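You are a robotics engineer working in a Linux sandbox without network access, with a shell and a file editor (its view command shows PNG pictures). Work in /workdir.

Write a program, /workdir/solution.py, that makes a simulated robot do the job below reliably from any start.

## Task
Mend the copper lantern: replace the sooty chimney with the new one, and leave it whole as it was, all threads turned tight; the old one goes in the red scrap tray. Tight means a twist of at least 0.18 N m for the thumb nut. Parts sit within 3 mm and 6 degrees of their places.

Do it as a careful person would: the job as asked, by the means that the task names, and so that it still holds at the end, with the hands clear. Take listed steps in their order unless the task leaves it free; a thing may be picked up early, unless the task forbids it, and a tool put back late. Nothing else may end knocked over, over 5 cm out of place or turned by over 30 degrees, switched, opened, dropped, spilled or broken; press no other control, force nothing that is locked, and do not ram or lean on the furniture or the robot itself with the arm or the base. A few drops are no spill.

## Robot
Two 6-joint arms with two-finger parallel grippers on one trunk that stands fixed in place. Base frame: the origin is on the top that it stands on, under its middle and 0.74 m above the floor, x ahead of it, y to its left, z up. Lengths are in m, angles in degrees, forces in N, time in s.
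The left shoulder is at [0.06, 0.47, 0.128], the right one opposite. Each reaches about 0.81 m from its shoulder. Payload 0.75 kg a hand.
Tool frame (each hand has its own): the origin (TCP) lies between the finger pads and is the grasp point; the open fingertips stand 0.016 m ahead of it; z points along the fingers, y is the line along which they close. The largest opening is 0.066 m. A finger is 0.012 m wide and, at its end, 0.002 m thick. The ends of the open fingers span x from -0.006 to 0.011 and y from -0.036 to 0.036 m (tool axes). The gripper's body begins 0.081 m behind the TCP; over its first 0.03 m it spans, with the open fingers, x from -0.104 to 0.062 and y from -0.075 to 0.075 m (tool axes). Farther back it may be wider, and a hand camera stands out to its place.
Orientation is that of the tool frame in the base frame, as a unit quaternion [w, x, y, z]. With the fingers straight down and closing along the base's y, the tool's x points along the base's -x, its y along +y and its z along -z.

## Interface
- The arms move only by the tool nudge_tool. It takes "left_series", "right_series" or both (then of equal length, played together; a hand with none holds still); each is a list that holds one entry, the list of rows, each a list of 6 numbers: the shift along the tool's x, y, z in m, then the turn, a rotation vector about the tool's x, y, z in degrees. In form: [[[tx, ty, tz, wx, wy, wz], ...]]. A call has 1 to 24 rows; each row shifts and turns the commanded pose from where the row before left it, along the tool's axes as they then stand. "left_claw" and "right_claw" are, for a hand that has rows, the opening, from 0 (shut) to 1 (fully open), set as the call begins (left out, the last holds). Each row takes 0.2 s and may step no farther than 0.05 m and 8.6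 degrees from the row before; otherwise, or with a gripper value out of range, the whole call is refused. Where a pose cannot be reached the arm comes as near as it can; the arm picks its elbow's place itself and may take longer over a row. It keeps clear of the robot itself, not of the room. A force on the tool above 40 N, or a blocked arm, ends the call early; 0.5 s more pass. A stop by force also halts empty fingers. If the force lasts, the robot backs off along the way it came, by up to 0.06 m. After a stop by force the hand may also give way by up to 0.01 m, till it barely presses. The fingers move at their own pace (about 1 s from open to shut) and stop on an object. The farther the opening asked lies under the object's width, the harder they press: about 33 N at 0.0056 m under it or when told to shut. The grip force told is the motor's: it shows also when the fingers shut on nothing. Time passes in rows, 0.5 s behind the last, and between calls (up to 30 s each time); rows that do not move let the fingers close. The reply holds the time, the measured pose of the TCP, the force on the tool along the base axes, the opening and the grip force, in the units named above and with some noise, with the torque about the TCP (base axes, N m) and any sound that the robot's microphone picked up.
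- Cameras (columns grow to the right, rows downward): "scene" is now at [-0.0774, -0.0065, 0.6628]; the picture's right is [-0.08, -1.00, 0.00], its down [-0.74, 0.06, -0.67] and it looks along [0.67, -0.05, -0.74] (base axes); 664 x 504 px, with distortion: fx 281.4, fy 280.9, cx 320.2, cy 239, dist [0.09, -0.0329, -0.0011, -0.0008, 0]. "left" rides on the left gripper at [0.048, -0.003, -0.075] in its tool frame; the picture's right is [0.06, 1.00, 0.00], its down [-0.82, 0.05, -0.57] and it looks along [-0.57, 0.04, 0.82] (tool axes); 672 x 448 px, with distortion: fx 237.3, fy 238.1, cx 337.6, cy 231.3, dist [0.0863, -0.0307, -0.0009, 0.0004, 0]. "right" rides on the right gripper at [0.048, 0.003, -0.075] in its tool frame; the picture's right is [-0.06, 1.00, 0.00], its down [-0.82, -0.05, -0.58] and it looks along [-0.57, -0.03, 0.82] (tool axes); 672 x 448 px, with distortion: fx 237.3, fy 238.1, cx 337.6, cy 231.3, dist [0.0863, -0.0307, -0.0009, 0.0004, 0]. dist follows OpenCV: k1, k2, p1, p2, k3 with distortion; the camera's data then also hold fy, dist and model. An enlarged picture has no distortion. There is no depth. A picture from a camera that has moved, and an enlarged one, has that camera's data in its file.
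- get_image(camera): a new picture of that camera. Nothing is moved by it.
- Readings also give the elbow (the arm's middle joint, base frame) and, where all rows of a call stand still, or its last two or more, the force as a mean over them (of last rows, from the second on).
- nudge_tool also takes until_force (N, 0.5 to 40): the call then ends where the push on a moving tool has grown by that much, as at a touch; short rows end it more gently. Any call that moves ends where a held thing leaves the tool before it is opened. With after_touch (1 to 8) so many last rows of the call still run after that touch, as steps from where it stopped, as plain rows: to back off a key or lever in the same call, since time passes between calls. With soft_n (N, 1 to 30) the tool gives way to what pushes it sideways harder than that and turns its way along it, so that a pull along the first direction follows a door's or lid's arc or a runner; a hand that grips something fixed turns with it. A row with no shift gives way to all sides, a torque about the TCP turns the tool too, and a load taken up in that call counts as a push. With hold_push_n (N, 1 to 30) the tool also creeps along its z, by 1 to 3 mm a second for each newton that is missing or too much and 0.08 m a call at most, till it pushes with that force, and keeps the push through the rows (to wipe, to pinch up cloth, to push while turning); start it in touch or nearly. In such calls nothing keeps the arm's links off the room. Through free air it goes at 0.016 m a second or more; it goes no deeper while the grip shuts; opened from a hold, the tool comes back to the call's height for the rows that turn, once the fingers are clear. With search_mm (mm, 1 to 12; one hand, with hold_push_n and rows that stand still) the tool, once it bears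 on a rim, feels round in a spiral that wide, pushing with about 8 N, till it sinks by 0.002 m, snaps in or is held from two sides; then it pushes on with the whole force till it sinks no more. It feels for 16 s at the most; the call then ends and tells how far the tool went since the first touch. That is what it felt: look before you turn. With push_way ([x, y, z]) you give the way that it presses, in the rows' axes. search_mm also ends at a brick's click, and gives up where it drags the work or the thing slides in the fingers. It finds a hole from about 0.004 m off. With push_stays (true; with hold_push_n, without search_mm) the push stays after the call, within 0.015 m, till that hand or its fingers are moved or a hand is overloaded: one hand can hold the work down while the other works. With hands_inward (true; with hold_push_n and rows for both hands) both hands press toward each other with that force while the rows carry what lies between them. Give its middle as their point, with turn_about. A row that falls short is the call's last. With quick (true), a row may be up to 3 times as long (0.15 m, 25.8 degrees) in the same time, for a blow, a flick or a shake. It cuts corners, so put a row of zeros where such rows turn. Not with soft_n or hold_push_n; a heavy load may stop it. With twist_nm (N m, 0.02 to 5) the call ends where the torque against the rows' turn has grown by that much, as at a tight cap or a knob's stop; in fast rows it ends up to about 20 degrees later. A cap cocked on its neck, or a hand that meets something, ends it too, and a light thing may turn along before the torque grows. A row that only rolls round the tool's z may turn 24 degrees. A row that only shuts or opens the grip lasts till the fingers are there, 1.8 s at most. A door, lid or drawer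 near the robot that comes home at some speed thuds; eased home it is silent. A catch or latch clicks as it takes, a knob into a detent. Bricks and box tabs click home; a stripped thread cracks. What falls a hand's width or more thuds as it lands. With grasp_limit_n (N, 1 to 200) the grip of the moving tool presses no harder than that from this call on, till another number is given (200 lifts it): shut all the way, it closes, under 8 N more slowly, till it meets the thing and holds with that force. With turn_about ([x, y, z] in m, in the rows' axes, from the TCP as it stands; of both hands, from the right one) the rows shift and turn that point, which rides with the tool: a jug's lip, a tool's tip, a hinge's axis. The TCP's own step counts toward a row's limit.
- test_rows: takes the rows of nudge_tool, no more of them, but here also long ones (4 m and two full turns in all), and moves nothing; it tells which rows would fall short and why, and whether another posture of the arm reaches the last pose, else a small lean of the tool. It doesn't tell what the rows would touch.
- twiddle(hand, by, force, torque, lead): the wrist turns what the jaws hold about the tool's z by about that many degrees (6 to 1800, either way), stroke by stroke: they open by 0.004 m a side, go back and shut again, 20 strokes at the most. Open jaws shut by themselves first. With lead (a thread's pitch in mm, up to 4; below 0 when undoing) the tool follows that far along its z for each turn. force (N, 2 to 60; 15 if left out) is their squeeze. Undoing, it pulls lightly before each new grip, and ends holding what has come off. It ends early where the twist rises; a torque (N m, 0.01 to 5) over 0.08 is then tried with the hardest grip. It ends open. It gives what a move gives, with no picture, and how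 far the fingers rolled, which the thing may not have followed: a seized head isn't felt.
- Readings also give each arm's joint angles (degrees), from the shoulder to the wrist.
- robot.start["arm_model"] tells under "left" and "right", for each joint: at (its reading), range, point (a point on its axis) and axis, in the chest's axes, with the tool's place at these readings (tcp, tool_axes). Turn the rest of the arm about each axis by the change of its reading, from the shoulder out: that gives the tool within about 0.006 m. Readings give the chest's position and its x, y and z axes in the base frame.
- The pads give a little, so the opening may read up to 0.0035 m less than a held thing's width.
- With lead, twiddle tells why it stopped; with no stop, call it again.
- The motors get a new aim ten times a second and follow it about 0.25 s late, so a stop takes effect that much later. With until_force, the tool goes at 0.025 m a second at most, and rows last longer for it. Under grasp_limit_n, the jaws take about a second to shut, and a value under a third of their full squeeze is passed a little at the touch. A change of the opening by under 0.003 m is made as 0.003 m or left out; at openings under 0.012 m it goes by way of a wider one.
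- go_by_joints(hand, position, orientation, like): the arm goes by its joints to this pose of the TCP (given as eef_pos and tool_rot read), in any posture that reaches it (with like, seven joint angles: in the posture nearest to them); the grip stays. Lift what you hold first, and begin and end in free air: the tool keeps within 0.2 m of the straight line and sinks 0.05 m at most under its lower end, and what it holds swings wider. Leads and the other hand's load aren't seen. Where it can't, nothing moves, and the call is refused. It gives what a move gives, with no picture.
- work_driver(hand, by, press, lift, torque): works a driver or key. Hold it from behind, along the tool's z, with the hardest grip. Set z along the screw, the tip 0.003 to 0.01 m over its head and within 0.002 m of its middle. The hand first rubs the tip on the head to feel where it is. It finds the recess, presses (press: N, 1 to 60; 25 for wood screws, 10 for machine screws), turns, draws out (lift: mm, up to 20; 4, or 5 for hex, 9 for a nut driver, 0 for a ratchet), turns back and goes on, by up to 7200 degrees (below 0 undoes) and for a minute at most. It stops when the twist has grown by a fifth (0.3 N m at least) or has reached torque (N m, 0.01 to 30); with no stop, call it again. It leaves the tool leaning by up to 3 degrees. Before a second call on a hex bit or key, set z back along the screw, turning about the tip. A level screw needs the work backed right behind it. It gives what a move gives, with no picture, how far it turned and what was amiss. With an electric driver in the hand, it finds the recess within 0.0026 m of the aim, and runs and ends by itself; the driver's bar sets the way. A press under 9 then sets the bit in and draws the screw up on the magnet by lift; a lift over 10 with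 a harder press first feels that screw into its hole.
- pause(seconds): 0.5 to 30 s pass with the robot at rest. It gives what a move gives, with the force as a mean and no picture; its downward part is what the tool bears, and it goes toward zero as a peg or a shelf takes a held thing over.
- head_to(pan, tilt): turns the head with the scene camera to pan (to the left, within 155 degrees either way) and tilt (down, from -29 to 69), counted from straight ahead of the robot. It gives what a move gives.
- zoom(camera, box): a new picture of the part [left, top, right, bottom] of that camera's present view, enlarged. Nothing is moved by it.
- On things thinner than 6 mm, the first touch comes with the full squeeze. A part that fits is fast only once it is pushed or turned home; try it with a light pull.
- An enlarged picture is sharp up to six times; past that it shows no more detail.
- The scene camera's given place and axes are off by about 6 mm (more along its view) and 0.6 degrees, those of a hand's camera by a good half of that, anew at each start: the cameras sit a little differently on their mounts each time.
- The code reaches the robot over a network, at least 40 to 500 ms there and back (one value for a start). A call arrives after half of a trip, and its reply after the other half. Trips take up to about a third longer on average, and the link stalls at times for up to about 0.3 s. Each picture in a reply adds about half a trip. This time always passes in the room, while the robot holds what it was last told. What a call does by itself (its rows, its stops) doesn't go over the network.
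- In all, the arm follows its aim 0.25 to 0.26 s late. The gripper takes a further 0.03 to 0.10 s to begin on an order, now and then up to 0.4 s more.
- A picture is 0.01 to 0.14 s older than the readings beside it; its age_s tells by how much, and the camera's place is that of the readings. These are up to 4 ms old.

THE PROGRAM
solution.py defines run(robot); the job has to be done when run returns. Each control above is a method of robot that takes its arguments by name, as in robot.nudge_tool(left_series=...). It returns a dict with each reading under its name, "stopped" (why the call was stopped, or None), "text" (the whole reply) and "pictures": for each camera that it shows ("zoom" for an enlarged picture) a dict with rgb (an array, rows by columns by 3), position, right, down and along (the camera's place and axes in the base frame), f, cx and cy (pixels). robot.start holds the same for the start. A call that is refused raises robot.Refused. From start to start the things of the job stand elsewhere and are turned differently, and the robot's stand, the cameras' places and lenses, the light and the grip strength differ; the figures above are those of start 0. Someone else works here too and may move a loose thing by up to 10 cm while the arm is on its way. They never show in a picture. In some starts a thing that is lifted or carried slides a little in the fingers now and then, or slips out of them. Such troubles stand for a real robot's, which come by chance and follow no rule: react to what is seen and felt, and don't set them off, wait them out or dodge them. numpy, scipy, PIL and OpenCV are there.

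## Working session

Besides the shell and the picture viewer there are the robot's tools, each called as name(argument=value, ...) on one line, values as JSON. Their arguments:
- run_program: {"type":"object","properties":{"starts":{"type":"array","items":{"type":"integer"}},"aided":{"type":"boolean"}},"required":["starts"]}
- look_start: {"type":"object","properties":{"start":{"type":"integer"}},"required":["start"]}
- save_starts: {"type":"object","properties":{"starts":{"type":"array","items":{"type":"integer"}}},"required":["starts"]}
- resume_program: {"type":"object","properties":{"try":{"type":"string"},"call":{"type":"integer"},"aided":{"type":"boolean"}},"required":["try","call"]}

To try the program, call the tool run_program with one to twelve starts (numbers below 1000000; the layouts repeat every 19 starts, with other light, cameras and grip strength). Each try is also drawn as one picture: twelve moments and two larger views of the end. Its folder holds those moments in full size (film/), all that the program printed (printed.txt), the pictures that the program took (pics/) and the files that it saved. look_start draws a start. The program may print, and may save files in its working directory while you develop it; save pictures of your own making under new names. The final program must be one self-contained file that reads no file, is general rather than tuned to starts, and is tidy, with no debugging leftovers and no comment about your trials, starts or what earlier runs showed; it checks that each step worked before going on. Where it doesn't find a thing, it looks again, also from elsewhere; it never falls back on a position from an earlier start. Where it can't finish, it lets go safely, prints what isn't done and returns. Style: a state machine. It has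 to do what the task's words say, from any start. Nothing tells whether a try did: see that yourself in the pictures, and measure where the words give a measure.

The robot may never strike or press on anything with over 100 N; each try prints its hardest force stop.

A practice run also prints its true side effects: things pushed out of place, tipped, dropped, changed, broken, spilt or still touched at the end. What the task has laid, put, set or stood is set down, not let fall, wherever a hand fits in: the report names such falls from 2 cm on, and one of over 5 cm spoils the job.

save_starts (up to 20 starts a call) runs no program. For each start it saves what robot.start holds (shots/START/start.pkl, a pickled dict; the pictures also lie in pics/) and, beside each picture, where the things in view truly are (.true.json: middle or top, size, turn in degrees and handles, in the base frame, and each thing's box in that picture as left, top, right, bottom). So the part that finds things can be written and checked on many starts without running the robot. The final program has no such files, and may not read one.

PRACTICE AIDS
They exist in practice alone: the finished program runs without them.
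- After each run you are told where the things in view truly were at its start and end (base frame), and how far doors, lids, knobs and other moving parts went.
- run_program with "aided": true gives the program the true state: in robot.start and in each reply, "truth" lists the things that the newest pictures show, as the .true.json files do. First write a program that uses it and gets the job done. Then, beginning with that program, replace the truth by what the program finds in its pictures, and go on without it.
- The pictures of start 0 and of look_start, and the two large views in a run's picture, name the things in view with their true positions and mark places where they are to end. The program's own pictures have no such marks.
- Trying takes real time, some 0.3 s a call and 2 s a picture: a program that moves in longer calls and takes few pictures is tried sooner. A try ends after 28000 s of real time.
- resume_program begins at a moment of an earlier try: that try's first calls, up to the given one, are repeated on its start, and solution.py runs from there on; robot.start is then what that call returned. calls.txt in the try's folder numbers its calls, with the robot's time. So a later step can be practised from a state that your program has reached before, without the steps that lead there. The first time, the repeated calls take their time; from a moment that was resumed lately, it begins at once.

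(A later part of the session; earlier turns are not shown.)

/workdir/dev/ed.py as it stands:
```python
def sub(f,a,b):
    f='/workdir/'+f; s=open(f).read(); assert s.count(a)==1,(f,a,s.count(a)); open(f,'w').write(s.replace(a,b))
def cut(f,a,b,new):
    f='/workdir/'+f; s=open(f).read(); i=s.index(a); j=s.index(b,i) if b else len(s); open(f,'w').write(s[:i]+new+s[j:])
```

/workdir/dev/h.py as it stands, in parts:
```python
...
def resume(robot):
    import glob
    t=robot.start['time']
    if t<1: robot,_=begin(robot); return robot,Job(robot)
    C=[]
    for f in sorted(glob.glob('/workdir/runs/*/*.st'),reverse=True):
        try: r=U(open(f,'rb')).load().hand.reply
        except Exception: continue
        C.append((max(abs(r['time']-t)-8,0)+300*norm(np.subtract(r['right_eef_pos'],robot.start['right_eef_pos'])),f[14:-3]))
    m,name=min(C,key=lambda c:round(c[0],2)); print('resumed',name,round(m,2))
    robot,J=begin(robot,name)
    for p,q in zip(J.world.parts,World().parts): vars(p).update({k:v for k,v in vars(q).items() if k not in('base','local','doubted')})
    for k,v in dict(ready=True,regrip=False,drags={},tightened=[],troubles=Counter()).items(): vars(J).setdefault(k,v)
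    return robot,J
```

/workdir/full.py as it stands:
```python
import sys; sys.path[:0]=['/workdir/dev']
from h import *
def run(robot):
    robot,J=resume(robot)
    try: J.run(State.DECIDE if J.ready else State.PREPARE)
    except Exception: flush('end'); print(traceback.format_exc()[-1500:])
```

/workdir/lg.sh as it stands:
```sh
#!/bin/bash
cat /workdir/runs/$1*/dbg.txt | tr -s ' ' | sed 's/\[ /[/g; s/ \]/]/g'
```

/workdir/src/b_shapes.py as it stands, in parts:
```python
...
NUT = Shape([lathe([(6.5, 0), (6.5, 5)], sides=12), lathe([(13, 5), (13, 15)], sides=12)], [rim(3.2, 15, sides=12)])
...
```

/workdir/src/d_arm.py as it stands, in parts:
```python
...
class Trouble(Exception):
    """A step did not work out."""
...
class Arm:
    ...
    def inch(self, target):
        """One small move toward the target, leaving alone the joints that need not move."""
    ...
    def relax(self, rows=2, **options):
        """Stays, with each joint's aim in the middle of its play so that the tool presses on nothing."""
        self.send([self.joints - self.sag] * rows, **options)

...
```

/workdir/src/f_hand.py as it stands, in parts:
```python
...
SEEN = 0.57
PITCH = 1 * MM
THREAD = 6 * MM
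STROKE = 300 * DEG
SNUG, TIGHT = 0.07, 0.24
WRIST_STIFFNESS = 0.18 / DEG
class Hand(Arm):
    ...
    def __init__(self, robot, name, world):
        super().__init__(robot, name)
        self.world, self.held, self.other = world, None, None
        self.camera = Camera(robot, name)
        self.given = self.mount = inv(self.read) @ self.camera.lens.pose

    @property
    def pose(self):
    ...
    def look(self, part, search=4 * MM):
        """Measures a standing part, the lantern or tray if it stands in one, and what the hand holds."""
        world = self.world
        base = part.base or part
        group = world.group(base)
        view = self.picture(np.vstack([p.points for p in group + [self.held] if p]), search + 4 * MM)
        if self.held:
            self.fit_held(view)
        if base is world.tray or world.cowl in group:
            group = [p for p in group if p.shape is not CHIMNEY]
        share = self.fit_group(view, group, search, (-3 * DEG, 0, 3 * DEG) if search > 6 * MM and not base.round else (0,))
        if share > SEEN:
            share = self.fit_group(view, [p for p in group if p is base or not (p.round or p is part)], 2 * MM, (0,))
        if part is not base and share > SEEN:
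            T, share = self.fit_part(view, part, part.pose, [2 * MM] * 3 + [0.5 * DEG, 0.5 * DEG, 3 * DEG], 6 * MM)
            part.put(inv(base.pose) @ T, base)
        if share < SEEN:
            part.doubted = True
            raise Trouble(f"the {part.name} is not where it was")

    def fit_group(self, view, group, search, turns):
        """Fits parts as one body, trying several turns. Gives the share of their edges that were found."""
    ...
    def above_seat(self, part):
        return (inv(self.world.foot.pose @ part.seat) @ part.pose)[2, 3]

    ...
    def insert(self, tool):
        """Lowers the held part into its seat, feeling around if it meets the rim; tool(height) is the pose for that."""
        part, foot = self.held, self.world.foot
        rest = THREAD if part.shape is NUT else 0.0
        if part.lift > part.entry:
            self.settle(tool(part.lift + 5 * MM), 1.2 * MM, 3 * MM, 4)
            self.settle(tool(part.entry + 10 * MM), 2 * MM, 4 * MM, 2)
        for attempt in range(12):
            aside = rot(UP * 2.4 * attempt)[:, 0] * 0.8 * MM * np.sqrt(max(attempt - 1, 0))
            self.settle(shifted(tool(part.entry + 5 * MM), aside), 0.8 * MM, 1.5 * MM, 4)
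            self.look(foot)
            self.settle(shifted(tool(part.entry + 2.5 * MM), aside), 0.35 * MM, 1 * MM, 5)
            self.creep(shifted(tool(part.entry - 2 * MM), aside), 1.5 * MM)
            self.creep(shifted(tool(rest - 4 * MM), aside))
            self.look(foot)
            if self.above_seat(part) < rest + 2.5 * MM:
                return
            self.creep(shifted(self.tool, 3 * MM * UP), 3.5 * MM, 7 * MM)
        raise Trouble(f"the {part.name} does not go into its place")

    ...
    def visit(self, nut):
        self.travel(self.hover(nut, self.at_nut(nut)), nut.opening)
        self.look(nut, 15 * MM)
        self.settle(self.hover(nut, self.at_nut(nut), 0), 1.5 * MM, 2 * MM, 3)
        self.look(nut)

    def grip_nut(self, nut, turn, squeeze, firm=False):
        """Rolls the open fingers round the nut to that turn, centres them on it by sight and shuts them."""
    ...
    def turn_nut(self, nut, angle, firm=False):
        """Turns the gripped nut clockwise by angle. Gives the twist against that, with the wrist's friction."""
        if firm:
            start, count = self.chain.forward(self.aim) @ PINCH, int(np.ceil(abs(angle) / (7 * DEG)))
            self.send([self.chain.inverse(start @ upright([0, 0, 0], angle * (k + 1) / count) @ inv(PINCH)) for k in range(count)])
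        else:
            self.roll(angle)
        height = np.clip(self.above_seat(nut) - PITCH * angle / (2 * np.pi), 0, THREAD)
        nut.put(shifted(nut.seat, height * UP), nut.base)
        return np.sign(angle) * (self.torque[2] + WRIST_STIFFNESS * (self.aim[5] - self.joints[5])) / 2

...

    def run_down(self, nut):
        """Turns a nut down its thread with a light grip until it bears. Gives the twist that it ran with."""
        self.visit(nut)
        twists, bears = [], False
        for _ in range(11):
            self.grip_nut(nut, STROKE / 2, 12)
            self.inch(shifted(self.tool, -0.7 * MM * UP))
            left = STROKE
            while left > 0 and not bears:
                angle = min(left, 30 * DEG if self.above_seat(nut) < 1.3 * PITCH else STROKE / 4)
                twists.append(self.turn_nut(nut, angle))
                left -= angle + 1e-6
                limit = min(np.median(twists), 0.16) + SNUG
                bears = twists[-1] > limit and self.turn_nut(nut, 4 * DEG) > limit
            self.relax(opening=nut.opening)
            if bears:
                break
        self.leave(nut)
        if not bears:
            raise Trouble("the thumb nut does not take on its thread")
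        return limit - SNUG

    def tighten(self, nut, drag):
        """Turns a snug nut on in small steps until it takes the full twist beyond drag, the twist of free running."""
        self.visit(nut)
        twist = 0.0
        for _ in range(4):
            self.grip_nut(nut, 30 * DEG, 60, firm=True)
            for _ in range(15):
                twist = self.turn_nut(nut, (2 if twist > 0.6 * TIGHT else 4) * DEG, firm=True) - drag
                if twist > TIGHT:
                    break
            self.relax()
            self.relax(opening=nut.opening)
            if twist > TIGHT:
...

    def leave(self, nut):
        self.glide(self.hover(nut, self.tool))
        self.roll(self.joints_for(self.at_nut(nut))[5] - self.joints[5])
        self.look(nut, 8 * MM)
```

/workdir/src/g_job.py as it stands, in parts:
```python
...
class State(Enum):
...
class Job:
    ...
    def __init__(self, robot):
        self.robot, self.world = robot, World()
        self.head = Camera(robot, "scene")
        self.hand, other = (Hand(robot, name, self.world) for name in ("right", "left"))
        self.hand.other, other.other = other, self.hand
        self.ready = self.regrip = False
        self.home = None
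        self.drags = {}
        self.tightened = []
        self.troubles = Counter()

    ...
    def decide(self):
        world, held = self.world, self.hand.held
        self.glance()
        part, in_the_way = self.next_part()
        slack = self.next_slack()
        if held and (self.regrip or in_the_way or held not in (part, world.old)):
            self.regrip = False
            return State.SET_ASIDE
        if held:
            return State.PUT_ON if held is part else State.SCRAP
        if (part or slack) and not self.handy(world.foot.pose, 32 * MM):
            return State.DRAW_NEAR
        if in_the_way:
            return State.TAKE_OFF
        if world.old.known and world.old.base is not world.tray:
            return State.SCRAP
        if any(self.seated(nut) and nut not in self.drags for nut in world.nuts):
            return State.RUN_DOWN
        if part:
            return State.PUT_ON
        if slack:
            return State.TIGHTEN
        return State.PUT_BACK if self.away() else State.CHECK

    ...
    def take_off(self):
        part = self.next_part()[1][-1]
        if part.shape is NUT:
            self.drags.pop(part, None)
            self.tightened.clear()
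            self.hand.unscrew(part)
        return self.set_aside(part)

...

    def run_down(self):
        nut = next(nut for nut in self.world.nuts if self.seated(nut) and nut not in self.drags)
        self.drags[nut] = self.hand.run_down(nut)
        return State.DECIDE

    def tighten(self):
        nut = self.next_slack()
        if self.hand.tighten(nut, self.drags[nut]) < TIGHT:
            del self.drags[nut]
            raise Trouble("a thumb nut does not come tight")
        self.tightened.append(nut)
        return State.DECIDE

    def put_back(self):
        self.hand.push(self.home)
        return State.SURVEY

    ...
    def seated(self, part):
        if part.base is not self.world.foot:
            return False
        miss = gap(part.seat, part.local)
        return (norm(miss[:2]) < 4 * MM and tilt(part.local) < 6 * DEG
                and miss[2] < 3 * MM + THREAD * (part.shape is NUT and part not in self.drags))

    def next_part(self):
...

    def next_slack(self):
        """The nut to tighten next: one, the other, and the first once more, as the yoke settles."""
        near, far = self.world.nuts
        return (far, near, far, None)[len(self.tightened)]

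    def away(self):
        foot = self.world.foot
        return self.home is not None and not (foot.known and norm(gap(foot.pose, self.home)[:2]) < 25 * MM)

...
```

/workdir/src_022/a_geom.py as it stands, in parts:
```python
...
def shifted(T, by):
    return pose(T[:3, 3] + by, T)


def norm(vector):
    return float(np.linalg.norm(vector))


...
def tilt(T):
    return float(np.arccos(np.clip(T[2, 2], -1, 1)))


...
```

```bash
cd /workdir; cat > t.py <<'EOF'
import sys; sys.path[:0]=['dev']
from ed import *
f='src/f_hand.py'
sub(f,"SNUG, TIGHT = 0.07, 0.24","SNUG, TIGHT = 0.06, 0.24")
sub(f,"""        self.given = self.mount = inv(self.read) @ self.camera.lens.pose
""","""        self.given = self.mount = inv(self.read) @ self.camera.lens.pose
        self.free_twists = []
""")
sub(f,"""        if share > SEEN:
            share = self.fit_group(view, [p for p in group if p is base""","""        if share > SEEN and self.held is not world.yoke:
            share = self.fit_group(view, [p for p in group if p is base""")
sub(f,"if self.above_seat(part) < rest + 2.5 * MM:","if self.above_seat(part) < (rest + part.entry) / 2:")
sub(f,"height = np.clip(self.above_seat(nut) - PITCH * angle / (2 * np.pi), 0, THREAD)","height = min(self.above_seat(nut) - PITCH * angle / (2 * np.pi), THREAD)")
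cut(f,"    def run_down(self, nut):","    def leave(self, nut):",'''    def run_down(self, nut):
        """Turns a nut down with a light grip. It stops short of the yoke, which would rock under a single nut."""
        self.visit(nut)
        height = self.above_seat(nut)
        way = THREAD if height > THREAD - 1.3 * MM else height - 0.8 * MM
        for _ in range(round(way / PITCH * 2 * np.pi / STROKE)):
            self.grip_nut(nut, STROKE / 2, 12)
            self.inch(shifted(self.tool, -0.7 * MM * UP))
            self.free_twists.append(self.turn_nut(nut, STROKE / 2))
            self.turn_nut(nut, STROKE / 2)
            self.relax(opening=nut.opening)
        self.leave(nut)
        if self.above_seat(nut) > THREAD - 1.3 * MM:
            raise Trouble("a thumb nut does not take on its thread")

    def tighten(self, nut):
        """Turns a nut on with a firm grip, in ever smaller steps, until the twist beyond that of free running is full."""
        self.visit(nut)
        twists = [2 * SNUG] * 2
        for _ in range(24):
            self.grip_nut(nut, 30 * DEG, 60, firm=True)
            turned = 0
            while turned < 60 and np.mean(twists[-2:]) < TIGHT:
                step = 8 if max(twists[-2:]) < SNUG else 4 if max(twists[-2:]) < 0.7 * TIGHT else 2
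                twists.append(self.turn_nut(nut, step * DEG, firm=True) - np.median(self.free_twists))
                turned += step
            self.relax()
            self.relax(opening=nut.opening)
            if np.mean(twists[-2:]) >= TIGHT:
                self.leave(nut)
                return
        raise Trouble("a thumb nut does not come tight")

''')
f='src/g_job.py'
sub(f,"        self.drags = {}\n","")
sub(f,"""        if any(self.seated(nut) and nut not in self.drags for nut in world.nuts):""","""        if self.next_high():""")
sub(f,"            self.drags.pop(part, None)\n","")
cut(f,"    def run_down(self):","    def put_back(self):",'''    def run_down(self):
        self.hand.run_down(self.next_high())
        return State.DECIDE

    def tighten(self):
        nut = self.next_slack()
        self.hand.tighten(nut)
        self.tightened.append(nut)
        return State.DECIDE

''')
sub(f,"""        return (norm(miss[:2]) < 4 * MM and tilt(part.local) < 6 * DEG
                and miss[2] < 3 * MM + THREAD * (part.shape is NUT and part not in self.drags))
""","""        return norm(miss[:2]) < 4 * MM and tilt(part.local) < 6 * DEG and miss[2] < 3 * MM + THREAD * (part.shape is NUT)
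""")
cut(f,"    def next_slack(self):","    def away(self):",'''    def next_high(self):
        """A nut that sits on its rod and has yet to be run down."""
        high = [nut for nut in self.world.nuts if self.seated(nut) and self.hand.above_seat(nut) > 2.2 * MM]
        return high[0] if high and not self.tightened else None

    def next_slack(self):
        """The nut to tighten next: the higher one, the other, and the first once more, as the yoke settles."""
        slack = [nut for nut in self.world.nuts if nut not in self.tightened[-1:]]
        return max(slack, key=lambda nut: self.seated(nut) and nut.local[2, 3]) if len(self.tightened) < 3 else None

''')
sub('dev/h.py',"    return robot,J\n","    vars(J.hand).setdefault('free_twists',[])\n    return robot,J\n")
EOF
python t.py; cat dev/mk.py; grep -n "def \|twist\|thread" dev/mock.py | head -40; cmp solution.py full.py
```

```text
import sys; sys.path[:0]=['/workdir/dev']
from mock import *
import io
for k in ([int(x) for x in sys.argv[1:]] or LAY):
    J=job(k); so=sys.stdout; sys.stdout=b=io.StringIO(); t=time.time(); e=''
    try: J.run()
    except Exception: e=traceback.format_exc()[-700:]
    sys.stdout=so; L=b.getvalue().split('\n')
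    if len(sys.argv)>1: print('\n'.join(l for l in L if l and l[0] not in ' ='))
    print(k,'calls',J.robot.n,'moves',sum(l.startswith('PICK') for l in L),'leans',[l.split()[-1] for l in L if l.startswith('PICK') and not l.endswith(' 0')],'cpu',round(time.time()-t),e,*[l for l in L if l.startswith(('Trouble','Not'))])
11:    def __init__(s): s.start=pickle.load(open('/workdir/shots/7/start.pkl','rb')); s.n=0
12:    def __getattr__(s,n): return lambda **k:dict(s.start,stopped=None,text='')
13:def send(A,aims,opening=None,**o):
25:def shut(A,p,f): A.width=p.width
27:def turn_nut(A,nut,a,firm=False):
32:def job(k):
36:        def __init__(s,*a): pass
37:        def misses(s,p): T.update({q:q.pose for q in W.parts if q.known}); return False
38:        def find(s,p,*a): p.put(T[p]); return True
40:    def survey(): T.update({q:q.pose for q in W.parts if q.known}); return sv()
```

resume_program(try="027_start13", call=520, aided=true)

```text
start 13: the program ran to its end; ended at 3591 s after 2730 calls; force stops 0; side effects: none; picture: runs/028_start13/film.png
truly, at the start (base frame, m): new chimney middle [0.266, 0.103, 0.046], turned -159.0 degrees; ribbed amber globe middle [0.255, -0.071, 0.093], turned 45.0 degrees; copper cowl middle [0.255, -0.071, 0.152], turned 45.0 degrees; brass yoke middle [0.255, -0.071, 0.189], turned 45.0 degrees; thumb nut middle [0.219, -0.106, 0.184], turned 45.0 degrees; thumb nut middle [0.29, -0.035, 0.184], turned 45.0 degrees; sooty chimney middle [0.255, -0.071, 0.084], turned 45.0 degrees; scrap top [0.417, 0.011, 0.014], turned 114.0 degrees; lantern foot middle [0.255, -0.071, 0.1], turned 45.0 degrees; red scrap tray middle [0.417, 0.011, 0.023], turned 114.0 degrees; grey work board middle [0.283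, -0.099, 0.005], turned 45.0 degrees; lantern leaflet middle [0.285, 0.393, 0.133], turned 51.0 degrees
truly, at the end (base frame, m): new chimney middle [0.238, -0.04, 0.084], turned 151.0 degrees; ribbed amber globe middle [0.237, -0.04, 0.093], turned -8.0 degrees; copper cowl middle [0.236, -0.039, 0.152], turned -8.0 degrees; brass yoke middle [0.237, -0.04, 0.189], turned -10.0 degrees; thumb nut middle [0.188, -0.032, 0.184], turned 132.0 degrees; thumb nut middle [0.287, -0.048, 0.184], turned 50.0 degrees; sooty chimney middle [0.415, -0.025, 0.05], turned 13.0 degrees; scrap top [0.416, 0.011, 0.014], turned 114.0 degrees; lantern leaflet middle [0.285, 0.393, 0.133], turned 51.0 degrees
resumed 027_start13/520 0.09
```

```bash
cd /workdir; ./lg.sh 028 | grep -E "KEEP|=====|PICK|PLACE|RUN_DOWN|TIGHTEN|UNSCREW|Not done|mended" | tr '\n' ';' | cut -c1-2500; echo; ./lg.sh 028 | sed -n '/^TIGHTEN/,$p' | grep -E "twist|look|true|Trouble|TIGHTEN|left the|shut" | awk '{ if ($1=="twist") printf "%s:%s ", $2,$3*1000; else if ($0 ~ /shut/) printf "\n w%s ", $NF; else print "\n" $0 }' | grep -v '^$' | head -70 | cut -c1-400
```

```text
KEEP 520;===== PUT_ON 736.8 cpu 1;PLACE yoke [0. 0. 162.] lantern yaw -20;===== recover 742.2;===== survey 747.0;KEEP 537;===== PUT_ON 759.6 cpu 10;PICK yoke [207. -202. 10.] yaw -12 lean 10;KEEP 548;===== PUT_ON 776.7 cpu 13;PLACE yoke [0. 0. 162.] lantern yaw -19;KEEP 578;===== TAKE_OFF 810.8 cpu 18;PICK yoke [258. -78. 178.] yaw -19 lean 0;KEEP 596;===== PUT_ON 832.1 cpu 21;PLACE yoke [0. 0. 162.] lantern yaw -19;KEEP 638;===== PUT_ON 872.2 cpu 23;PICK thumb nut [119. -177. 10.] yaw 1 lean 0;KEEP 651;===== PUT_ON 890.9 cpu 27;PLACE thumb nut [-50. 0. 167.] lantern yaw 1;===== recover 896.0;===== survey 901.0;KEEP 669;===== PUT_ON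 917.3 cpu 37;PICK thumb nut [120. -177. 10.] yaw 1 lean 0;KEEP 680;===== PUT_ON 937.0 cpu 41;PLACE thumb nut [-50. 0. 167.] lantern yaw 0;KEEP 708;===== TAKE_OFF 968.6 cpu 47;UNSCREW -50;PICK thumb nut [222. -113. 182.] yaw 2 lean 0;KEEP 741;===== SET_ASIDE 1015.0 cpu 52;PLACE thumb nut [118. -173. 10.] None yaw 0;KEEP 757;===== TAKE_OFF 1035.1 cpu 56;PICK yoke [264. -76. 176.] yaw -22 lean 0;KEEP 776;===== PUT_ON 1059.7 cpu 59;PLACE yoke [0. 0. 162.] lantern yaw -19;KEEP 802;===== PUT_ON 1084.0 cpu 61;PICK thumb nut [118. -172. 10.] yaw 1 lean 0;KEEP 814;===== PUT_ON 1102.1 cpu 65;PLACE thumb nut [-50. 0. 167.] lantern yaw -1;KEEP 839;===== RUN_DOWN 1131.0 cpu 70;RUN_DOWN -50;KEEP 900;===== PUT_ON 1226.8 cpu 74;PICK thumb nut [336. -238. 10.] yaw 0 lean 0;KEEP 913;===== PUT_ON 1246.1 cpu 79;PLACE thumb nut [50. 0. 167.] lantern yaw -7;KEEP 996;===== TAKE_OFF 1331.9 cpu 87;UNSCREW 50;===== recover 1346.4;===== survey 1351.9;KEEP 1018;===== TAKE_OFF 1364.9 cpu 93;UNSCREW 50;PICK thumb nut [293. -42. 184.] yaw -47 lean 0;KEEP 1057;===== PUT_ON 1426.4 cpu 103;PLACE thumb nut [50. 0. 167.] lantern yaw 2;KEEP 1180;===== RUN_DOWN 1547.8 cpu 113;RUN_DOWN 50;KEEP 1222;===== TIGHTEN 1611.6 cpu 117;TIGHTEN 50;TIGHTEN: a thumb nut does not come tight;===== recover 2038.3;===== survey 2043.2;KEEP 1660;===== TIGHTEN 2055.1 cpu 132;TIGHTEN -50;TIGHTEN: the thumb nut is not between the fingers;===== recover 2297.4;===== survey 2302.9;KEEP 1934;===== TIGHTEN 2314.0 cpu 144;TIGHTEN -50;TIGHTEN: the thumb nut is not between the fingers;===== recover 2526.9;===== survey 2532.4;KEEP 2173;===== TIGHTEN 2545.5 cpu 157;TIGHTEN -50;KEEP 2420;===== TIGHTEN 2775.0 cpu 166;TIGHTEN 50;TIGHTEN: the thumb nut is not between the fingers;===== recover 2997.4;===== survey 3002.9;KEEP 2673;===== TIGHTEN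 3018.2 cpu 181;TIGHTEN 50;KEEP 2694;===== TAKE_OFF 3042.4 

TIGHTEN 50
 true [289 -36 187] [255 -72 100]
 look thumb nut [292.2 -42.9 178.3] 46.7 rise -4.1 skew [-0.9 -2.4 0.] local [1.3 3.3 1.3] 0.2
 true [289 -36 187] [255 -72 100]
 look thumb nut [291.9 -42.5 178.] 46.3 rise -4.2 skew [-1.1 -2.3 0.] local [2.1 3.4 1.] 0.5
 w24.4 4:63 4:99 8:124 8:77 8:80 8:81 8:109 8:80 8:76 
 w24.4 8:107 8:113 8:123 8:91 8:85 8:77 8:95 8:90 
 w24.4 8:88 8:115 8:74 8:87 8:83 8:82 8:83 8:97 
 w24.6 8:80 8:70 8:100 8:94 8:70 8:91 8:56 8:56 
 w24.8 8:82 8:90 8:90 8:80 8:65 8:112 8:80 8:61 
 w24.8 8:74 8:92 8:82 8:77 8:75 8:51 8:74 8:112 
 w24.8 8:105 8:83 8:76 8:82 8:65 8:83 8:63 8:79 
 w24.4 8:73 8:78 8:83 8:68 8:81 8:83 8:105 8:70 
 w24.4 8:67 8:86 8:86 8:78 8:78 8:54 8:87 8:97 
 w24.4 8:38 8:58 8:87 8:63 8:48 8:61 8:68 8:61 
 w24.4 8:63 8:90 8:71 8:72 8:71 8:77 8:63 8:91 
 w24.6 8:73 8:64 8:56 8:64 8:84 8:83 8:65 8:37 
 w24.8 8:80 8:49 8:66 8:52 8:62 8:73 8:78 8:73 
 w24.8 8:61 8:52 8:71 8:71 8:66 8:43 8:57 8:87 
 w24.8 8:75 8:61 8:66 8:61 8:65 8:67 8:52 8:96 
 w24.6 8:89 8:63 8:97 8:81 8:121 8:88 8:118 8:176 
 w24.4 8:207 4:243 4:232 4:268 4:298 2:280 2:287 4:284 4:220 4:187 4:151 4:125 8:247 4:312 
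 w24.4 2:300 2:291 2:292 2:273 2:310 2:257 2:245 4:242 4:183 4:139 8:224 4:323 2:303 2:300 2:260 2:263 4:245 4:217 4:194 4:134 
 w24.6 4:134 8:296 2:361 2:297 2:278 2:294 2:270 2:263 4:226 4:185 4:105 4:171 8:328 2:319 2:277 2:275 4:233 4:187 
 w24.8 4:161 4:127 8:231 4:336 2:293 2:300 2:288 2:267 4:217 4:176 4:134 8:231 4:306 2:316 2:273 2:298 2:244 
 w24.8 2:259 4:225 4:197 4:132 4:154 8:361 2:288 2:292 2:273 2:261 4:190 4:198 4:157 4:139 8:329 2:300 
 w24.6 2:271 2:279 4:232 4:183 4:164 8:176 8:285 4:236 4:192 4:140 4:160 8:190 4:309 
 w24.4 2:287 2:304 2:227 2:225 4:189 4:175 4:127 8:165 8:277 4:255 4:218 4:163 4:122 8:254 
 w24.4 4:338 2:293 2:278 2:244 4:187 4:204 4:178 4:78 8:310 2:310 2:310 2:307 2:257 2:217 4:191 4:165 4:121 8:260 
TIGHTEN: a thumb nut does not come tight
 true [254 -72 100]
 look lantern [256.3 -81.5 10.] 42.2 rise -2.9 skew [-1. -2.2 0.]
 true [254 -72 100]
 look lantern [257.3 -81.1 10.] 41.6 rise -2.6 skew [-0.8 -2.4 0.]
===== TIGHTEN 2055.1 cpu 132
TIGHTEN -50
 true [218 -106 185] [254 -72 100]
 look thumb nut [220. -112.9 178.1] 49.6 rise -1.6 skew [-0.8 -2.4 0.] local [1. 1. 1.1] 0.2
 true [218 -106 185] [254 -72 100]
 look thumb nut [220. -112.5 178.1] 49.2 rise -1.7 skew [-0.6 -2.4 0.] local [0.4 0.9 1.1] 0.4
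 w24.4 4:233 4:304 2:286 2:282 4:256 4:285 4:223 4:211 4:135 4:102 8:285 4:311 2:291 2:312 2:259 2:295 2:206 2:236 
 w24.8 4:232 4:219 4:120 4:211 4:296 2:298 2:298 2:291 2:317 2:281 2:238 4:282 4:218 4:169 4:138 8:316 2:314 2:302 
 w24.4 2:311 2:291 2:317 2:294 2:249 2:247 4:224 4:179 4:116 8:290 4:364 2:313 2:254 2:263 4:201 4:112 4:147 8:185 
 w24.4 4:263 4:304 2:317 2:315 2:253 2:278 4:236 4:194 4:163 4:134 8:318 2:370 2:298 2:316 2:293 2:238 2:211 4:197 4:140 
 w24.6 4:97 8:279 4:343 2:313 2:232 2:258 4:228 4:197 4:158 4:113 8:338 2:300 2:284 2:302 2:253 2:251 4:213 
 w24.8 4:214 4:92 4:201 4:310 2:281 2:379 2:324 2:294 2:279 2:254 4:218 4:192 4:140 4:173 8:341 2:301 2:276 2:297 2:281 
 w24.8 2:266 4:234 4:163 4:135 8:295 2:307 2:313 2:315 2:270 2:259 4:264 4:213 4:133 4:105 8:304 2:323 2:330 
 w24.6 2:288 2:284 4:252 4:203 4:159 4:126 8:302 2:333 2:330 2:301 2:293 2:295 2:208 2:267 4:156 4:150 8:244 4:362 
 w24.4 2:350 2:311 2:275 2:235 4:242 4:183 4:181 8:219 4:311 2:352 2:302 2:286 2:302 2:269 2:241 4:213 4:191 4:139 4:202 
 w24.4 4:307 2:339 2:309 2:293 2:230 2:265 4:231 4:177 4:134 8:260 4:330 2:280 2:289 4:260 4:197 4:171 4:83 8:271 
TIGHTEN: the thumb nut is not between the fingers
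 true [253 -72 100]
 look lantern [255.7 -81.3 10.] 37.6 rise -2.4 skew [-0.9 -2.3 0.]
 true [253 -72 100]
 look lantern [255.9 -81.3 10.] 37.6 rise -2.6 skew [-0.8 -2.4 0.]
===== TIGHTEN 2314.0 cpu 144
TIGHTEN -50
 true [215 -105 185] [253 -72 100]
 look thumb nut [217.3 -111.1 177.2] 48.2 rise -2.6 skew [-0.5 -2.5 0.] local [0.2 0.4 0.2] 0.2
 true [215 -105 185] [253 -72 100]
 look thumb nut [217.1 -110.6 176.9] 48.5 rise -2.8 skew [-0.3 -2.3 0.] local [0.1 0.3 -0.1] 0.3
 w24.4 4:253 4:297 2:327 2:322 2:298 2:274 2:153 4:168 8:85 8:234 4:269 4:232 4:172 4:180 8:94 
 w24.4 8:247 4:278 4:247 4:245 4:118 4:133 8:158 8:244 4:245 4:186 4:128 4:96 
 w24.4 8:261 4:316 2:275 2:236 4:195 4:186 4:87 4:65 8:254 4:255 4:241 4:179 4:119 8:129 
 w24.6 8:220 4:296 2:240 2:250 4:213 4:176 4:128 8:146 8:249 4:283 4:193 4:166 4:152 
 w24.6 8:200 4:269 4:272 4:225 4:153 4:164 8:168 8:279 4:255 4:210 4:202 4:126 
 w24.6 4:78 8:284 4:244 4:261 4:191 4:202 4:121 4:111 8:307 2:278 2:260 4:254 4:199 4:159 
 w24.6 4:130 8:232 4:294 2:320 2:323 2:285 2:215 4:173 4:140 8:206 4:308 2:360 2:336 2:324 2:271 2:267 4:241 4:219 
 w24.8 4:125 4:106 8:309 2:357 2:316 2:309 2:298 2:231 2:253 4:196 4:161 4:106 8:307 2:394 2:326 2:320 2:280 2:293 2:266 
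 w24.8 2:187 4:198 4:117 4:183 4:274 4:299 2:290 2:268 4:226 4:222 4:166 4:108 8:312 2:354 2:282 2:326 2:267 2:293 
```

```bash
cd /workdir; ./lg.sh 028 | sed -n '/KEEP 520/,/KEEP 741/p' | grep -vE "^ #|travel" | cut -c1-200
```

```text
KEEP 520
===== PUT_ON 736.8 cpu 1
PLACE yoke [0. 0. 162.] lantern yaw -20
PUT_ON: stopped in row 9 (right hand): the held thing left the tool; the commanded pose is now the measured one
===== recover 742.2
===== survey 747.0
 fit 0 613 0.81 [-9.6 1.1 0. -0.1 0.8 -13.6]
FIND lantern True [250. -73. 10.] 0
 fit 1 389 0.8 [0.3 1.7 0. -0.1 -0.5 -5.8]
FIND scrap tray True [414. 10. 10.] 0
 fit 2 158 0.9 [-1. -0.9 0. -0. -0.1 3.8]
FIND yoke True [199. -198. 10.] 0
 fit 3 79 0.89 [-3.4 1.1 0. -0.1 -0.1 0.]
FIND thumb nut True [111. -173. 10.] 0
 fit 4 63 0.92 [-5.3 -0.1 0. -0. -0.1 -0.]
FIND thumb nut True [326. -233. 10.] 0
 fit 5 502 0.84 [8.6 -2.8 1.5 1.2 -0.2 -5.2]
 fit 5 266 0.82 [-0.3 0.5 -0.2 -0.4 -0.2 -0.2]
 true [255 -70 100]
 look lantern [256.9 -77.2 10.] 44.0 rise -3.5 skew [0. -2. 0.]
 fit 6 613 0.84 [0.6 -0.9 -0.1 0.3 0.2 0.4]
 fit 6 321 0.84 [-0.2 0.4 -0.2 -0.4 -0.1 -0.5]
 true [255 -70 100]
 look lantern [257.5 -77.4 10.] 43.9 rise -3.2 skew [0.1 -2.1 0.]
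 fit 7 174 0.22 [2.6 -1.8 -0. 0.1 -0. -3.4]
KEEP 537
===== PUT_ON 759.6 cpu 10
PICK yoke [207. -202. 10.] yaw -12 lean 10
 fit 8 215 0.92 [0. 0. 0.1 -0.1 0.1 0.]
 true [203 -193 27] [255 -70 100]
 look yoke [205.9 -196.9 10.] 46.3 rise -2.1 skew [0.6 -2.6 -0.]
 fit 9 218 0.93 [-0. -0. -0. 0. -0.1 0.]
 true [203 -193 27] [255 -70 100]
 look yoke [205.1 -197.5 10.] 46.2 rise -1.9 skew [0.5 -2.4 -0.]
KEEP 548
===== PUT_ON 776.7 cpu 13
PLACE yoke [0. 0. 162.] lantern yaw -19
 fit 10 188 0.9 [1.4 -1.5 -1.3 0.5 -0.3 -0.3]
 fit 10 230 0.85 [0.5 1.2 0.5 0.9 -0.1 0.1]
 true [257 -73 217] [255 -70 100]
 look lantern [257.9 -77.8 10.] 44.0 rise -2.4 skew [-0.5 -2.3 0.] held [3.4 0.1 17.4] [-9.1 -0.2] to seat [0.3 -2.7 27.5]
 fit 11 205 0.91 [0. 0. -0.2 0.1 0.1 -0.]
 fit 11 289 0.84 [-0.2 -0.1 -0.2 0. 0.1 -0.4]
 true [255 -72 210] [255 -70 100]
 look lantern [257.7 -78. 10.] 43.6 rise -2.2 skew [-0.5 -2.3 0.] held [3.4 0.1 17.6] [-9.1 -0.3] to seat [-0.1 -0. 19.9]
 fit 12 174 0.92 [0.1 0.2 0.1 -0.7 -0.1 -0.1]
 fit 12 355 0.81 [-0.1 0.5 0.1 -0.1 0. -1.]
 true [255 -72 193] [255 -70 100]
 look lantern [257.7 -77.4 10.] 42.7 rise -2.3 skew [-0.4 -2.4 0.] held [3.2 0. 17.5] [-9.5 0.3] to seat [0. 0.4 3.4]
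 fit 13 644 0.8 [0.6 -1.3 -0.3 0.2 0.2 4.3]
 fit 13 235 0.84 [-0. 0.5 -0.9 -0.5 0. -0.8]
 fit 13 202 0.96 [-0.8 -1.3 5.7 -0.2 0.1 0.9]
 true [255 -72 194] [255 -70 100]
 look yoke [257.6 -78.3 177.7] 44.1 rise -1.2 skew [-0.1 -2.6 0.] local [-1.4 0.1 5.7] 0.3
KEEP 578
===== TAKE_OFF 810.8 cpu 18
PICK yoke [258. -78. 178.] yaw -19 lean 0
 fit 14 601 0.81 [0.2 -0.1 1.2 -0.3 -0.1 0.1]
 fit 14 213 0.83 [-0.3 -0.2 0.2 0.2 -0.3 0.1]
 fit 14 202 0.93 [0.7 0.6 0.1 -0.3 0.2 -0.1]
 true [255 -72 194] [255 -70 100]
 look yoke [257.3 -78.1 177.9] 44.2 rise -2.6 skew [-0.1 -2.2 0.] local [-0.5 -0. 5.9] 0.6
 fit 15 621 0.83 [0.1 -0.1 -0.2 -0. 0.1 -0.1]
 fit 15 219 0.83 [-0. 0.1 0.2 -0. -0. 0.1]
 fit 15 201 0.94 [0. -0.1 -0.2 -0.1 -0. -0.1]
 true [255 -72 194] [255 -70 100]
 look yoke [257.4 -78. 177.7] 44.2 rise -2.5 skew [-0. -2.3 0.] local [-0.5 -0.2 5.7] 0.7
 fit 16 199 0.86 [-0.7 0.6 -2.2 1.2 -1.8 0.2]
 fit 16 254 0.81 [-0. 0.3 0.5 0.4 -0. 0.5]
 true [254 -70 208] [255 -70 100]
 look lantern [257.7 -77.9 10.] 44.0 rise -3.0 skew [-0.4 -2.3 0.] held [2.1 -0.2 20.1] [2.3 0.5] to seat [-0.7 1.2 17.1]
KEEP 596
===== PUT_ON 832.1 cpu 21
PLACE yoke [0. 0. 162.] lantern yaw -19
 fit 17 188 0.85 [0. -0.1 -0.4 0.1 -0.4 -0.1]
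 fit 17 239 0.83 [-0.2 -0.2 0.2 -0.1 0. -0.5]
 true [255 -70 219] [255 -70 100]
 look lantern [257.5 -77.8 10.] 46.5 rise -3.2 skew [-0.3 -2.3 0.] held [2.1 -0.3 20.6] [2.7 0.7] to seat [0.3 0.2 27.3]
 fit 18 198 0.86 [-0. 0. 0.1 -0.3 -0.2 -0.]
 fit 18 253 0.84 [-0.2 0. 0.1 0. 0. -0.4]
 true [256 -72 212] [255 -70 100]
 look lantern [257.3 -77.9 10.] 46.1 rise -3.4 skew [-0.3 -2.3 0.] held [2.1 -0.3 20.5] [2.6 1.1] to seat [-0.2 -0.4 20.5]
 fit 19 190 0.93 [0.2 0.5 1.8 -5.2 5.2 0.1]
 fit 19 264 0.84 [0.2 0.5 0. 0. -0.1 -0.4]
 true [257 -70 200] [255 -70 100]
 look lantern [257.4 -77.4 10.] 45.7 rise -3.4 skew [-0.4 -2.2 0.] held [2.5 0. 18.7] [-4.7 0.9] to seat [0.2 0.1 10.6]
 fit 20 203 0.9 [-0. -0. -0. -0.6 0.6 0.]
 fit 20 280 0.84 [-0.1 0. -0.8 0. 0.2 -0.4]
 true [254 -70 209] [255 -70 100]
 look lantern [257.6 -77.4 10.] 45.3 rise -2.6 skew [-0.4 -2.4 0.] held [2.6 -0. 18.7] [-5.7 0.9] to seat [-0.9 1.3 19.5]
 fit 21 178 0.9 [0.8 0.4 -0.7 -7.2 6.8 0.3]
 fit 21 303 0.84 [-0. -0.2 0.3 -0. -0. 0.]
 true [258 -68 195] [255 -70 100]
 look lantern [257.5 -77.5 10.] 45.3 rise -2.9 skew [-0.4 -2.3 0.] held [2.7 -0.3 19.5] [-15.4 1.1] to seat [1.5 0.1 4.6]
 fit 22 660 0.74 [0.6 -0.3 -0.5 -0.2 0.2 -3.]
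 fit 22 247 0.83 [0.5 0.1 -0.2 -0.1 0.4 0.6]
 fit 22 207 0.66 [-0.4 0.5 2.8 -0.1 0.1 -0.5]
 true [258 -68 196] [255 -70 100]
 look yoke [260.6 -75.6 174.8] 45.4 rise -2.2 skew [-0.1 -2.9 0.] local [1.6 0.8 2.8] 0.1
KEEP 638
===== PUT_ON 872.2 cpu 23
PICK thumb nut [119. -177. 10.] yaw 1 lean 0
 fit 23 170 0.97 [-0.6 3.5 0.8 0.2 -0.8 -10.9]
 true [115 -169 18] [255 -70 100]
 look thumb nut [117.4 -173.6 10.] -1.2 rise -3.0 skew [-0.3 -2. 0.]
 fit 24 292 0.97 [-0. 0.2 -0.1 -0.2 -0.1 -0.4]
 true [115 -169 18] [255 -70 100]
 look thumb nut [117.4 -173.3 10.] -1.6 rise -2.9 skew [-0. -2. 0.]
KEEP 651
===== PUT_ON 890.9 cpu 27
PLACE thumb nut [-50. 0. 167.] lantern yaw 1
PUT_ON: stopped in row 5 (right hand): the held thing left the tool; the commanded pose is now the measured one
===== recover 896.0
===== survey 901.0
 fit 25 677 0.73 [-8.1 -1.9 0. -0.1 0.8 1.5]
FIND lantern True [250. -73. 10.] 0
 fit 26 363 0.78 [-0.4 -1.1 0. -0.2 -0.5 -5.8]
FIND scrap tray True [414. 10. 10.] 0
 fit 27 79 0.86 [-2. -1.8 0. -0.1 -0. 0.]
FIND thumb nut True [110. -172. 10.] 0
 fit 28 62 0.92 [-3.4 -2.1 0. -0. -0.1 -0.]
FIND thumb nut True [326. -233. 10.] 0
 fit 29 542 0.74 [7.6 -4.3 1.2 0.5 0.4 -3.8]
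 fit 29 358 0.74 [0.7 0.2 -0.5 -0.1 0.3 -0.1]
 true [255 -70 100]
 look lantern [259.4 -78.4 10.] 45.6 rise -3.7 skew [-0.4 -2.7 0.]
 fit 30 591 0.72 [-0.2 0.2 0. -0.1 -0.1 0.1]
 fit 30 399 0.74 [0.3 -0.2 0.2 0.1 0.1 -0.2]
 true [255 -70 100]
 look lantern [259.4 -78.4 10.] 45.5 rise -3.9 skew [-0.4 -2.7 0.]
 fit 31 196 0.3 [1.1 2.4 -0.6 0. -0. -3.7]
KEEP 669
===== PUT_ON 917.3 cpu 37
PICK thumb nut [120. -177. 10.] yaw 1 lean 0
 fit 32 166 0.96 [0. -0. 0. -0. -0.1 -0.1]
 true [115 -168 18] [255 -70 100]
 look thumb nut [116.7 -173. 10.] 6.3 rise -2.7 skew [-0.3 -2.1 0.]
 fit 33 293 0.96 [0. -0. 0. -0. -0. -0.]
 true [115 -168 18] [255 -70 100]
 look thumb nut [116.4 -172.6 10.] 6.2 rise -2.7 skew [0. -2. 0.]
KEEP 680
===== PUT_ON 937.0 cpu 41
PLACE thumb nut [-50. 0. 167.] lantern yaw 0
 fit 34 103 0.96 [0.4 -0. -0.8 -0.2 -0.3 -8.7]
 fit 34 320 0.77 [-1.8 0.3 -0. 0.3 0.2 -5.]
 fit 34 204 0.87 [0.3 -0.2 -0.5 0.3 0.3 -0.4]
 fit 34 55 0.62 [5.7 0.1 1.4 -0.1 0.1 -2.9]
 true [222 -107 225] [255 -70 100]
 look yoke [265.2 -77.8 176.3] 39.7 rise -2.2 skew [-0.6 -2.4 0.] held [2.5 -0.1 21.5] [0.2 -0.1] to seat [1.6 -1.2 40.3] local [5.8 -3. 4.3] 0.3
 fit 35 101 0.97 [-0.1 -0. 0.2 -0.3 0.5 -0.8]
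 fit 35 336 0.79 [-0.3 0.5 0.8 -0.3 0.2 -0.3]
 fit 35 281 0.83 [1.2 -1.2 -0.6 0.6 0.5 -1.2]
 true [221 -108 202] [255 -70 100]
 look lantern [260.6 -80.6 10.] 41.6 rise -2.7 skew [-0.8 -3.1 0.] held [2.7 0. 21.3] [-0.3 -0.4] to seat [0.2 -0.3 17.5]
 fit 36 98 0.96 [0. 0.1 1.6 0.2 -0.8 -0.7]
 fit 36 293 0.78 [-1.7 1.5 0.7 -0.7 -0.4 1.8]
 fit 36 251 0.81 [-0.8 0.7 -0. -0.3 -0.4 0.8]
 true [220 -107 190] [254 -70 100]
 look lantern [257.4 -77.3 10.] 44.2 rise -3.4 skew [0.2 -2.3 -0.] held [2.5 -0.1 19.7] [0.2 0.2] to seat [-0.1 -0.2 4.9]
 fit 37 545 0.77 [0.5 -1. -0. 0.5 0. -0.6]
 fit 37 329 0.69 [-0.2 1.3 0.3 -0.6 -0.1 0.6]
 fit 37 106 0.97 [-0.1 -1.2 -0.9 0.2 0. 1.9]
 true [220 -107 190] [254 -70 100]
 look thumb nut [221.8 -113.3 182.1] 46.0 rise -3.8 skew [0.3 -2.3 -0.] local [-1. -1. 5.1] 0.2
KEEP 708
===== TAKE_OFF 968.6 cpu 47
UNSCREW -50
 fit 38 482 0.75 [0.4 -0.4 -0.7 0.1 0.1 -3.7]
 fit 38 302 0.72 [-0.4 0.2 0.1 -0.1 -0.1 0.6]
 fit 38 101 0.93 [0. 0. 0.4 0.1 -0. 0.5]
 true [220 -107 190] [254 -70 100]
 look thumb nut [221.9 -113.5 182.5] 46.4 rise -3.1 skew [0.3 -2.3 -0.] local [-1. -1. 5.5] 0.3
 fit 39 516 0.74 [0.3 0.1 -0.2 -0. 0. -0.2]
 fit 39 319 0.74 [-0.3 0.2 0.4 -0.1 -0.1 0.4]
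 fit 39 116 0.96 [-0. -0. -0.2 0.1 0.1 0.5]
 true [220 -107 190] [254 -70 100]
 look thumb nut [222. -113.3 182.3] 47.0 rise -3.4 skew [0.4 -2.2 -0.] local [-1. -1. 5.3] 0.4
 twist -300 0.052 h 6.0
 fit 40 249 0.92 [-0. -0.1 -0. -0. 0.1 -9.9]
 twist -300 0.057 h 6.0
 fit 41 251 0.71 [-0.5 -0.2 -0. -0. 0. 5.2]
 fit 42 513 0.78 [0.2 -0.5 -1. 0.5 -0. -0.2]
 fit 42 312 0.74 [0.1 0.5 1. -0.2 0.1 0.5]
 fit 42 108 0.95 [-0.6 -0.4 -0.9 0.1 0. 3.1]
 true [219 -107 190] [254 -70 100]
 look thumb nut [221.5 -113.2 182.1] 47.6 rise -3.4 skew [0.1 -2.3 -0.] local [-0.7 0.1 5.1] 0.1
PICK thumb nut [222. -113. 182.] yaw 2 lean 0
 fit 43 469 0.77 [0.3 -0.7 -0.5 0.2 0.2 -1.3]
 fit 43 289 0.72 [-0.7 0.9 0.4 -0.5 -0.3 0.8]
 fit 43 97 0.94 [0.4 -0.8 -0.1 0.1 0.1 0.8]
 true [219 -107 190] [254 -70 100]
 look thumb nut [221.3 -113.3 182.] 47.9 rise -3.5 skew [0.4 -2.3 -0.] local [-1. -0.7 5.] 0.2
 fit 44 496 0.78 [0.5 -0.1 -0.1 0.2 0.2 -1.2]
 fit 44 299 0.73 [-1. 0.7 -0.9 -0.3 -0.4 1.6]
 fit 44 116 0.96 [0.2 0.1 1.5 0.2 0.1 -7.7]
 true [219 -107 190] [254 -70 100]
 look thumb nut [221.2 -113. 183.5] 50.7 rise -2.3 skew [0.4 -2. -0.] local [-0.8 -0.7 6.5] 0.4
 fit 45 99 0.98 [0.1 0. -0.3 0. -0.1 -1.7]
 fit 45 288 0.85 [0.3 -1.2 0.5 0.7 0.3 -0.7]
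 fit 45 231 0.85 [-0.1 0.4 -0.1 -0.2 -0. 0.3]
 true [219 -108 198] [254 -70 100]
 look lantern [257.4 -78.4 10.] 44.0 rise -2.6 skew [-0.1 -2.2 0.] held [2.4 -0.1 21.4] [0.2 0.2] to seat [-0.5 -0.4 13.]
KEEP 741
```

```bash
cd /workdir; cat mont.py; R=runs/028_start13; python mont.py 3 1 0 $R/o011.jpg $R/o012.jpg $R/o013.jpg $R/o021.jpg $R/o022.jpg $R/o037.jpg; ./lg.sh 028 | sed -n '/KEEP 548/,/KEEP 578/p' | grep -E "^ #" | cut -c1-150
```

```text
import sys
from PIL import Image, ImageDraw
import os
# usage: mont.py cols scale flip files...
if os.path.exists("/workdir/v/a.png"): os.remove("/workdir/v/a.png")
cols=int(sys.argv[1]); sc=float(sys.argv[2]); flip=int(sys.argv[3]); F=sys.argv[4:]
I=[Image.open(f).convert('RGB') for f in F]
I=[i.rotate(180) if flip and i.size==(672,448) else i for i in I]
I=[i.resize((int(i.width*sc),int(i.height*sc)),Image.LANCZOS) for i in I]
w=max(i.width for i in I); h=max(i.height for i in I)
W=Image.new('RGB',(w*cols,h*((len(I)+cols-1)//cols)))
for k,i in enumerate(I):
    ImageDraw.Draw(i).text((3,3),os.path.basename(F[k])[:-4],fill=(255,255,0)); W.paste(i,(w*(k%cols),h*(k//cols)))
W.save('/workdir/v/a.png')
 #550 782.1 r travel/sweep 5 [249.1 -245.2 74.6] lag [0.2 1. 1.2 0.1 -0.3 0.2] F [-0.8 0.9 -4.7] Tz 0.0 w 19.4
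 #551 784.5 r travel/sweep 9 [304.3 -124.2 224.6] lag [-0.1 0.4 1.4 -0.1 -0.3 -0.2] F [-2.7 -4.3 -4.5] Tz 0.06 w 19.4
 #552 785.9 r travel/sweep 4 [260.4 -78.9 217.6] lag [-0.3 0.7 0.8 0. 0.4 -0.2] F [-2.6 -5.3 -3.7] Tz 0.04 w 19.4
 #554 787.8 r settle/glide 3 [258.9 -77.6 208.7] lag [-0.2 1.7 0.3 -0.2 -0.1 0.2] F [3.3 7. 1.5] Tz -0.05 w 19.4
 #555 788.8 r insert/settle 2 [258.1 -77.7 209.5] lag [-0.2 1.8 1.1 -0.1 0.1 0.4] F [-1.4 -1.1 -5.] Tz -0.02 w 19.4
 #557 790.2 r insert/settle 2 [257.9 -76.6 210.3] lag [-0.2 1.6 0.1 -0. 0. -0.1] F [2.7 5.8 0.4] Tz 0.02 w 19.4
 #558 791.2 r insert/settle 2 [257.4 -77.7 208.3] lag [-0.2 0.6 0.2 0.1 0. -0.1] F [1. -0.1 0.3] Tz 0.02 w 19.4
 #559 792.2 r insert/settle 2 [257. -77.6 208.6] lag [0.1 0.6 0.9 0.2 0.3 -0.2] F [-3.3 -7. -3.4] Tz -0.04 w 19.4
 #560 793.2 r insert/settle 2 [257.8 -77. 208.1] lag [0.1 0.7 0.2 0.3 0. -0.2] F [0.7 1.5 1.9] Tz 0.07 w 19.4
 #561 794.2 r insert/settle 2 [257.9 -78.4 207.7] lag [0.1 1.7 0.3 0.1 0.2 -0.2] F [2.2 5.2 -1.] Tz 0.02 w 19.4
 #562 795.2 r insert/creep 2 [257.9 -77.2 205.9] lag [0.1 0.5 0.4 0.1 -0.2 -0.2] F [0.7 2.7 3.] Tz 0.0 w 19.4
 #563 796.2 r insert/creep 2 [258. -76.7 205.1] lag [0.1 0.5 0.2 0.3 -0.1 -0.2] F [0.2 3.8 2.9] Tz 0.02 w 19.4
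 #564 797.2 r insert/creep 2 [257.6 -77.2 203.4] lag [0.1 0.5 0.4 0.4 -0.3 -0.3] F [0.2 2.7 0.8] Tz 0.13 w 19.4
 #565 798.3 r insert/creep 2 [257.4 -77.2 201.] lag [0.2 0.4 0.4 0.4 -0.3 -0.3] F [0.5 4.1 2.7] Tz 0.11 w 19.4
 #566 799.3 r insert/creep 2 [257.5 -77.3 199.4] lag [0.2 0.4 0.4 0.4 -0.3 -0.4] F [0.6 3.4 2.6] Tz -0.02 w 19.4
 #567 800.3 r insert/creep 2 [257.5 -77.2 197.4] lag [0.3 0.5 0.2 0.4 -0. -0.4] F [-1.3 0.9 0.9] Tz 0.01 w 19.4
 #568 801.3 r insert/creep 2 [257.5 -77. 196.4] lag [0.4 0.5 -0.2 0.4 0.3 -0.4] F [-0.5 4. 1.6] Tz -0.06 w 19.4
 #569 802.3 r insert/creep 2 [257.5 -77.1 195.1] lag [0.4 1.7 -0.1 0.4 0.2 -0.2] F [2.3 7.2 0.5] Tz 0.11 w 19.4
 #570 803.3 r insert/creep 2 [257.6 -77.3 193.8] lag [0.4 1.6 0.1 0.4 0. 0.1] F [2.9 8.8 1.4] Tz -0.14 w 19.4
 #571 804.3 r insert/creep 2 [257.4 -77.1 193.3] lag [0.4 0.3 0. 0.4 0.1 -0.4] F [0.9 2.5 6.5] Tz 0.02 w 19.4
 #572 805.4 r insert/creep 2 [257.4 -77.1 193.3] lag [0.4 0.3 -0.2 0.4 0.3 -0.4] F [-1.1 2.3 8.8] Tz 0.03 w 19.4
 #573 806.4 r insert/creep 2 [257.6 -76.9 193.2] lag [0.4 0.2 -0.2 0.4 0.2 -0.4] F [-1.4 2.2 10.9] Tz 0.02 w 19.4
 #575 807.7 r let_go/relax 2 [257.5 -77.2 193.2] lag [0.1 1. 0.6 0.2 -0.1 -0.1] F [-0.4 -0.3 -3.3] Tz -0.05 w 19.4
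 #576 808.7 r release/relax 2 [257.8 -77.4 193.3] lag [0.1 1. 0.6 0.1 -0.2 -0.1] F [0.3 3.7 1.3] Tz 0.0 w 33.4
 #577 810.8 r release/glide 7 [253.5 -85.2 242.8] lag [-0.4 1.5 1. 0.1 0. -0.6] F [-0.2 -0.1 -3.5] Tz 0.02 w 33.4
```

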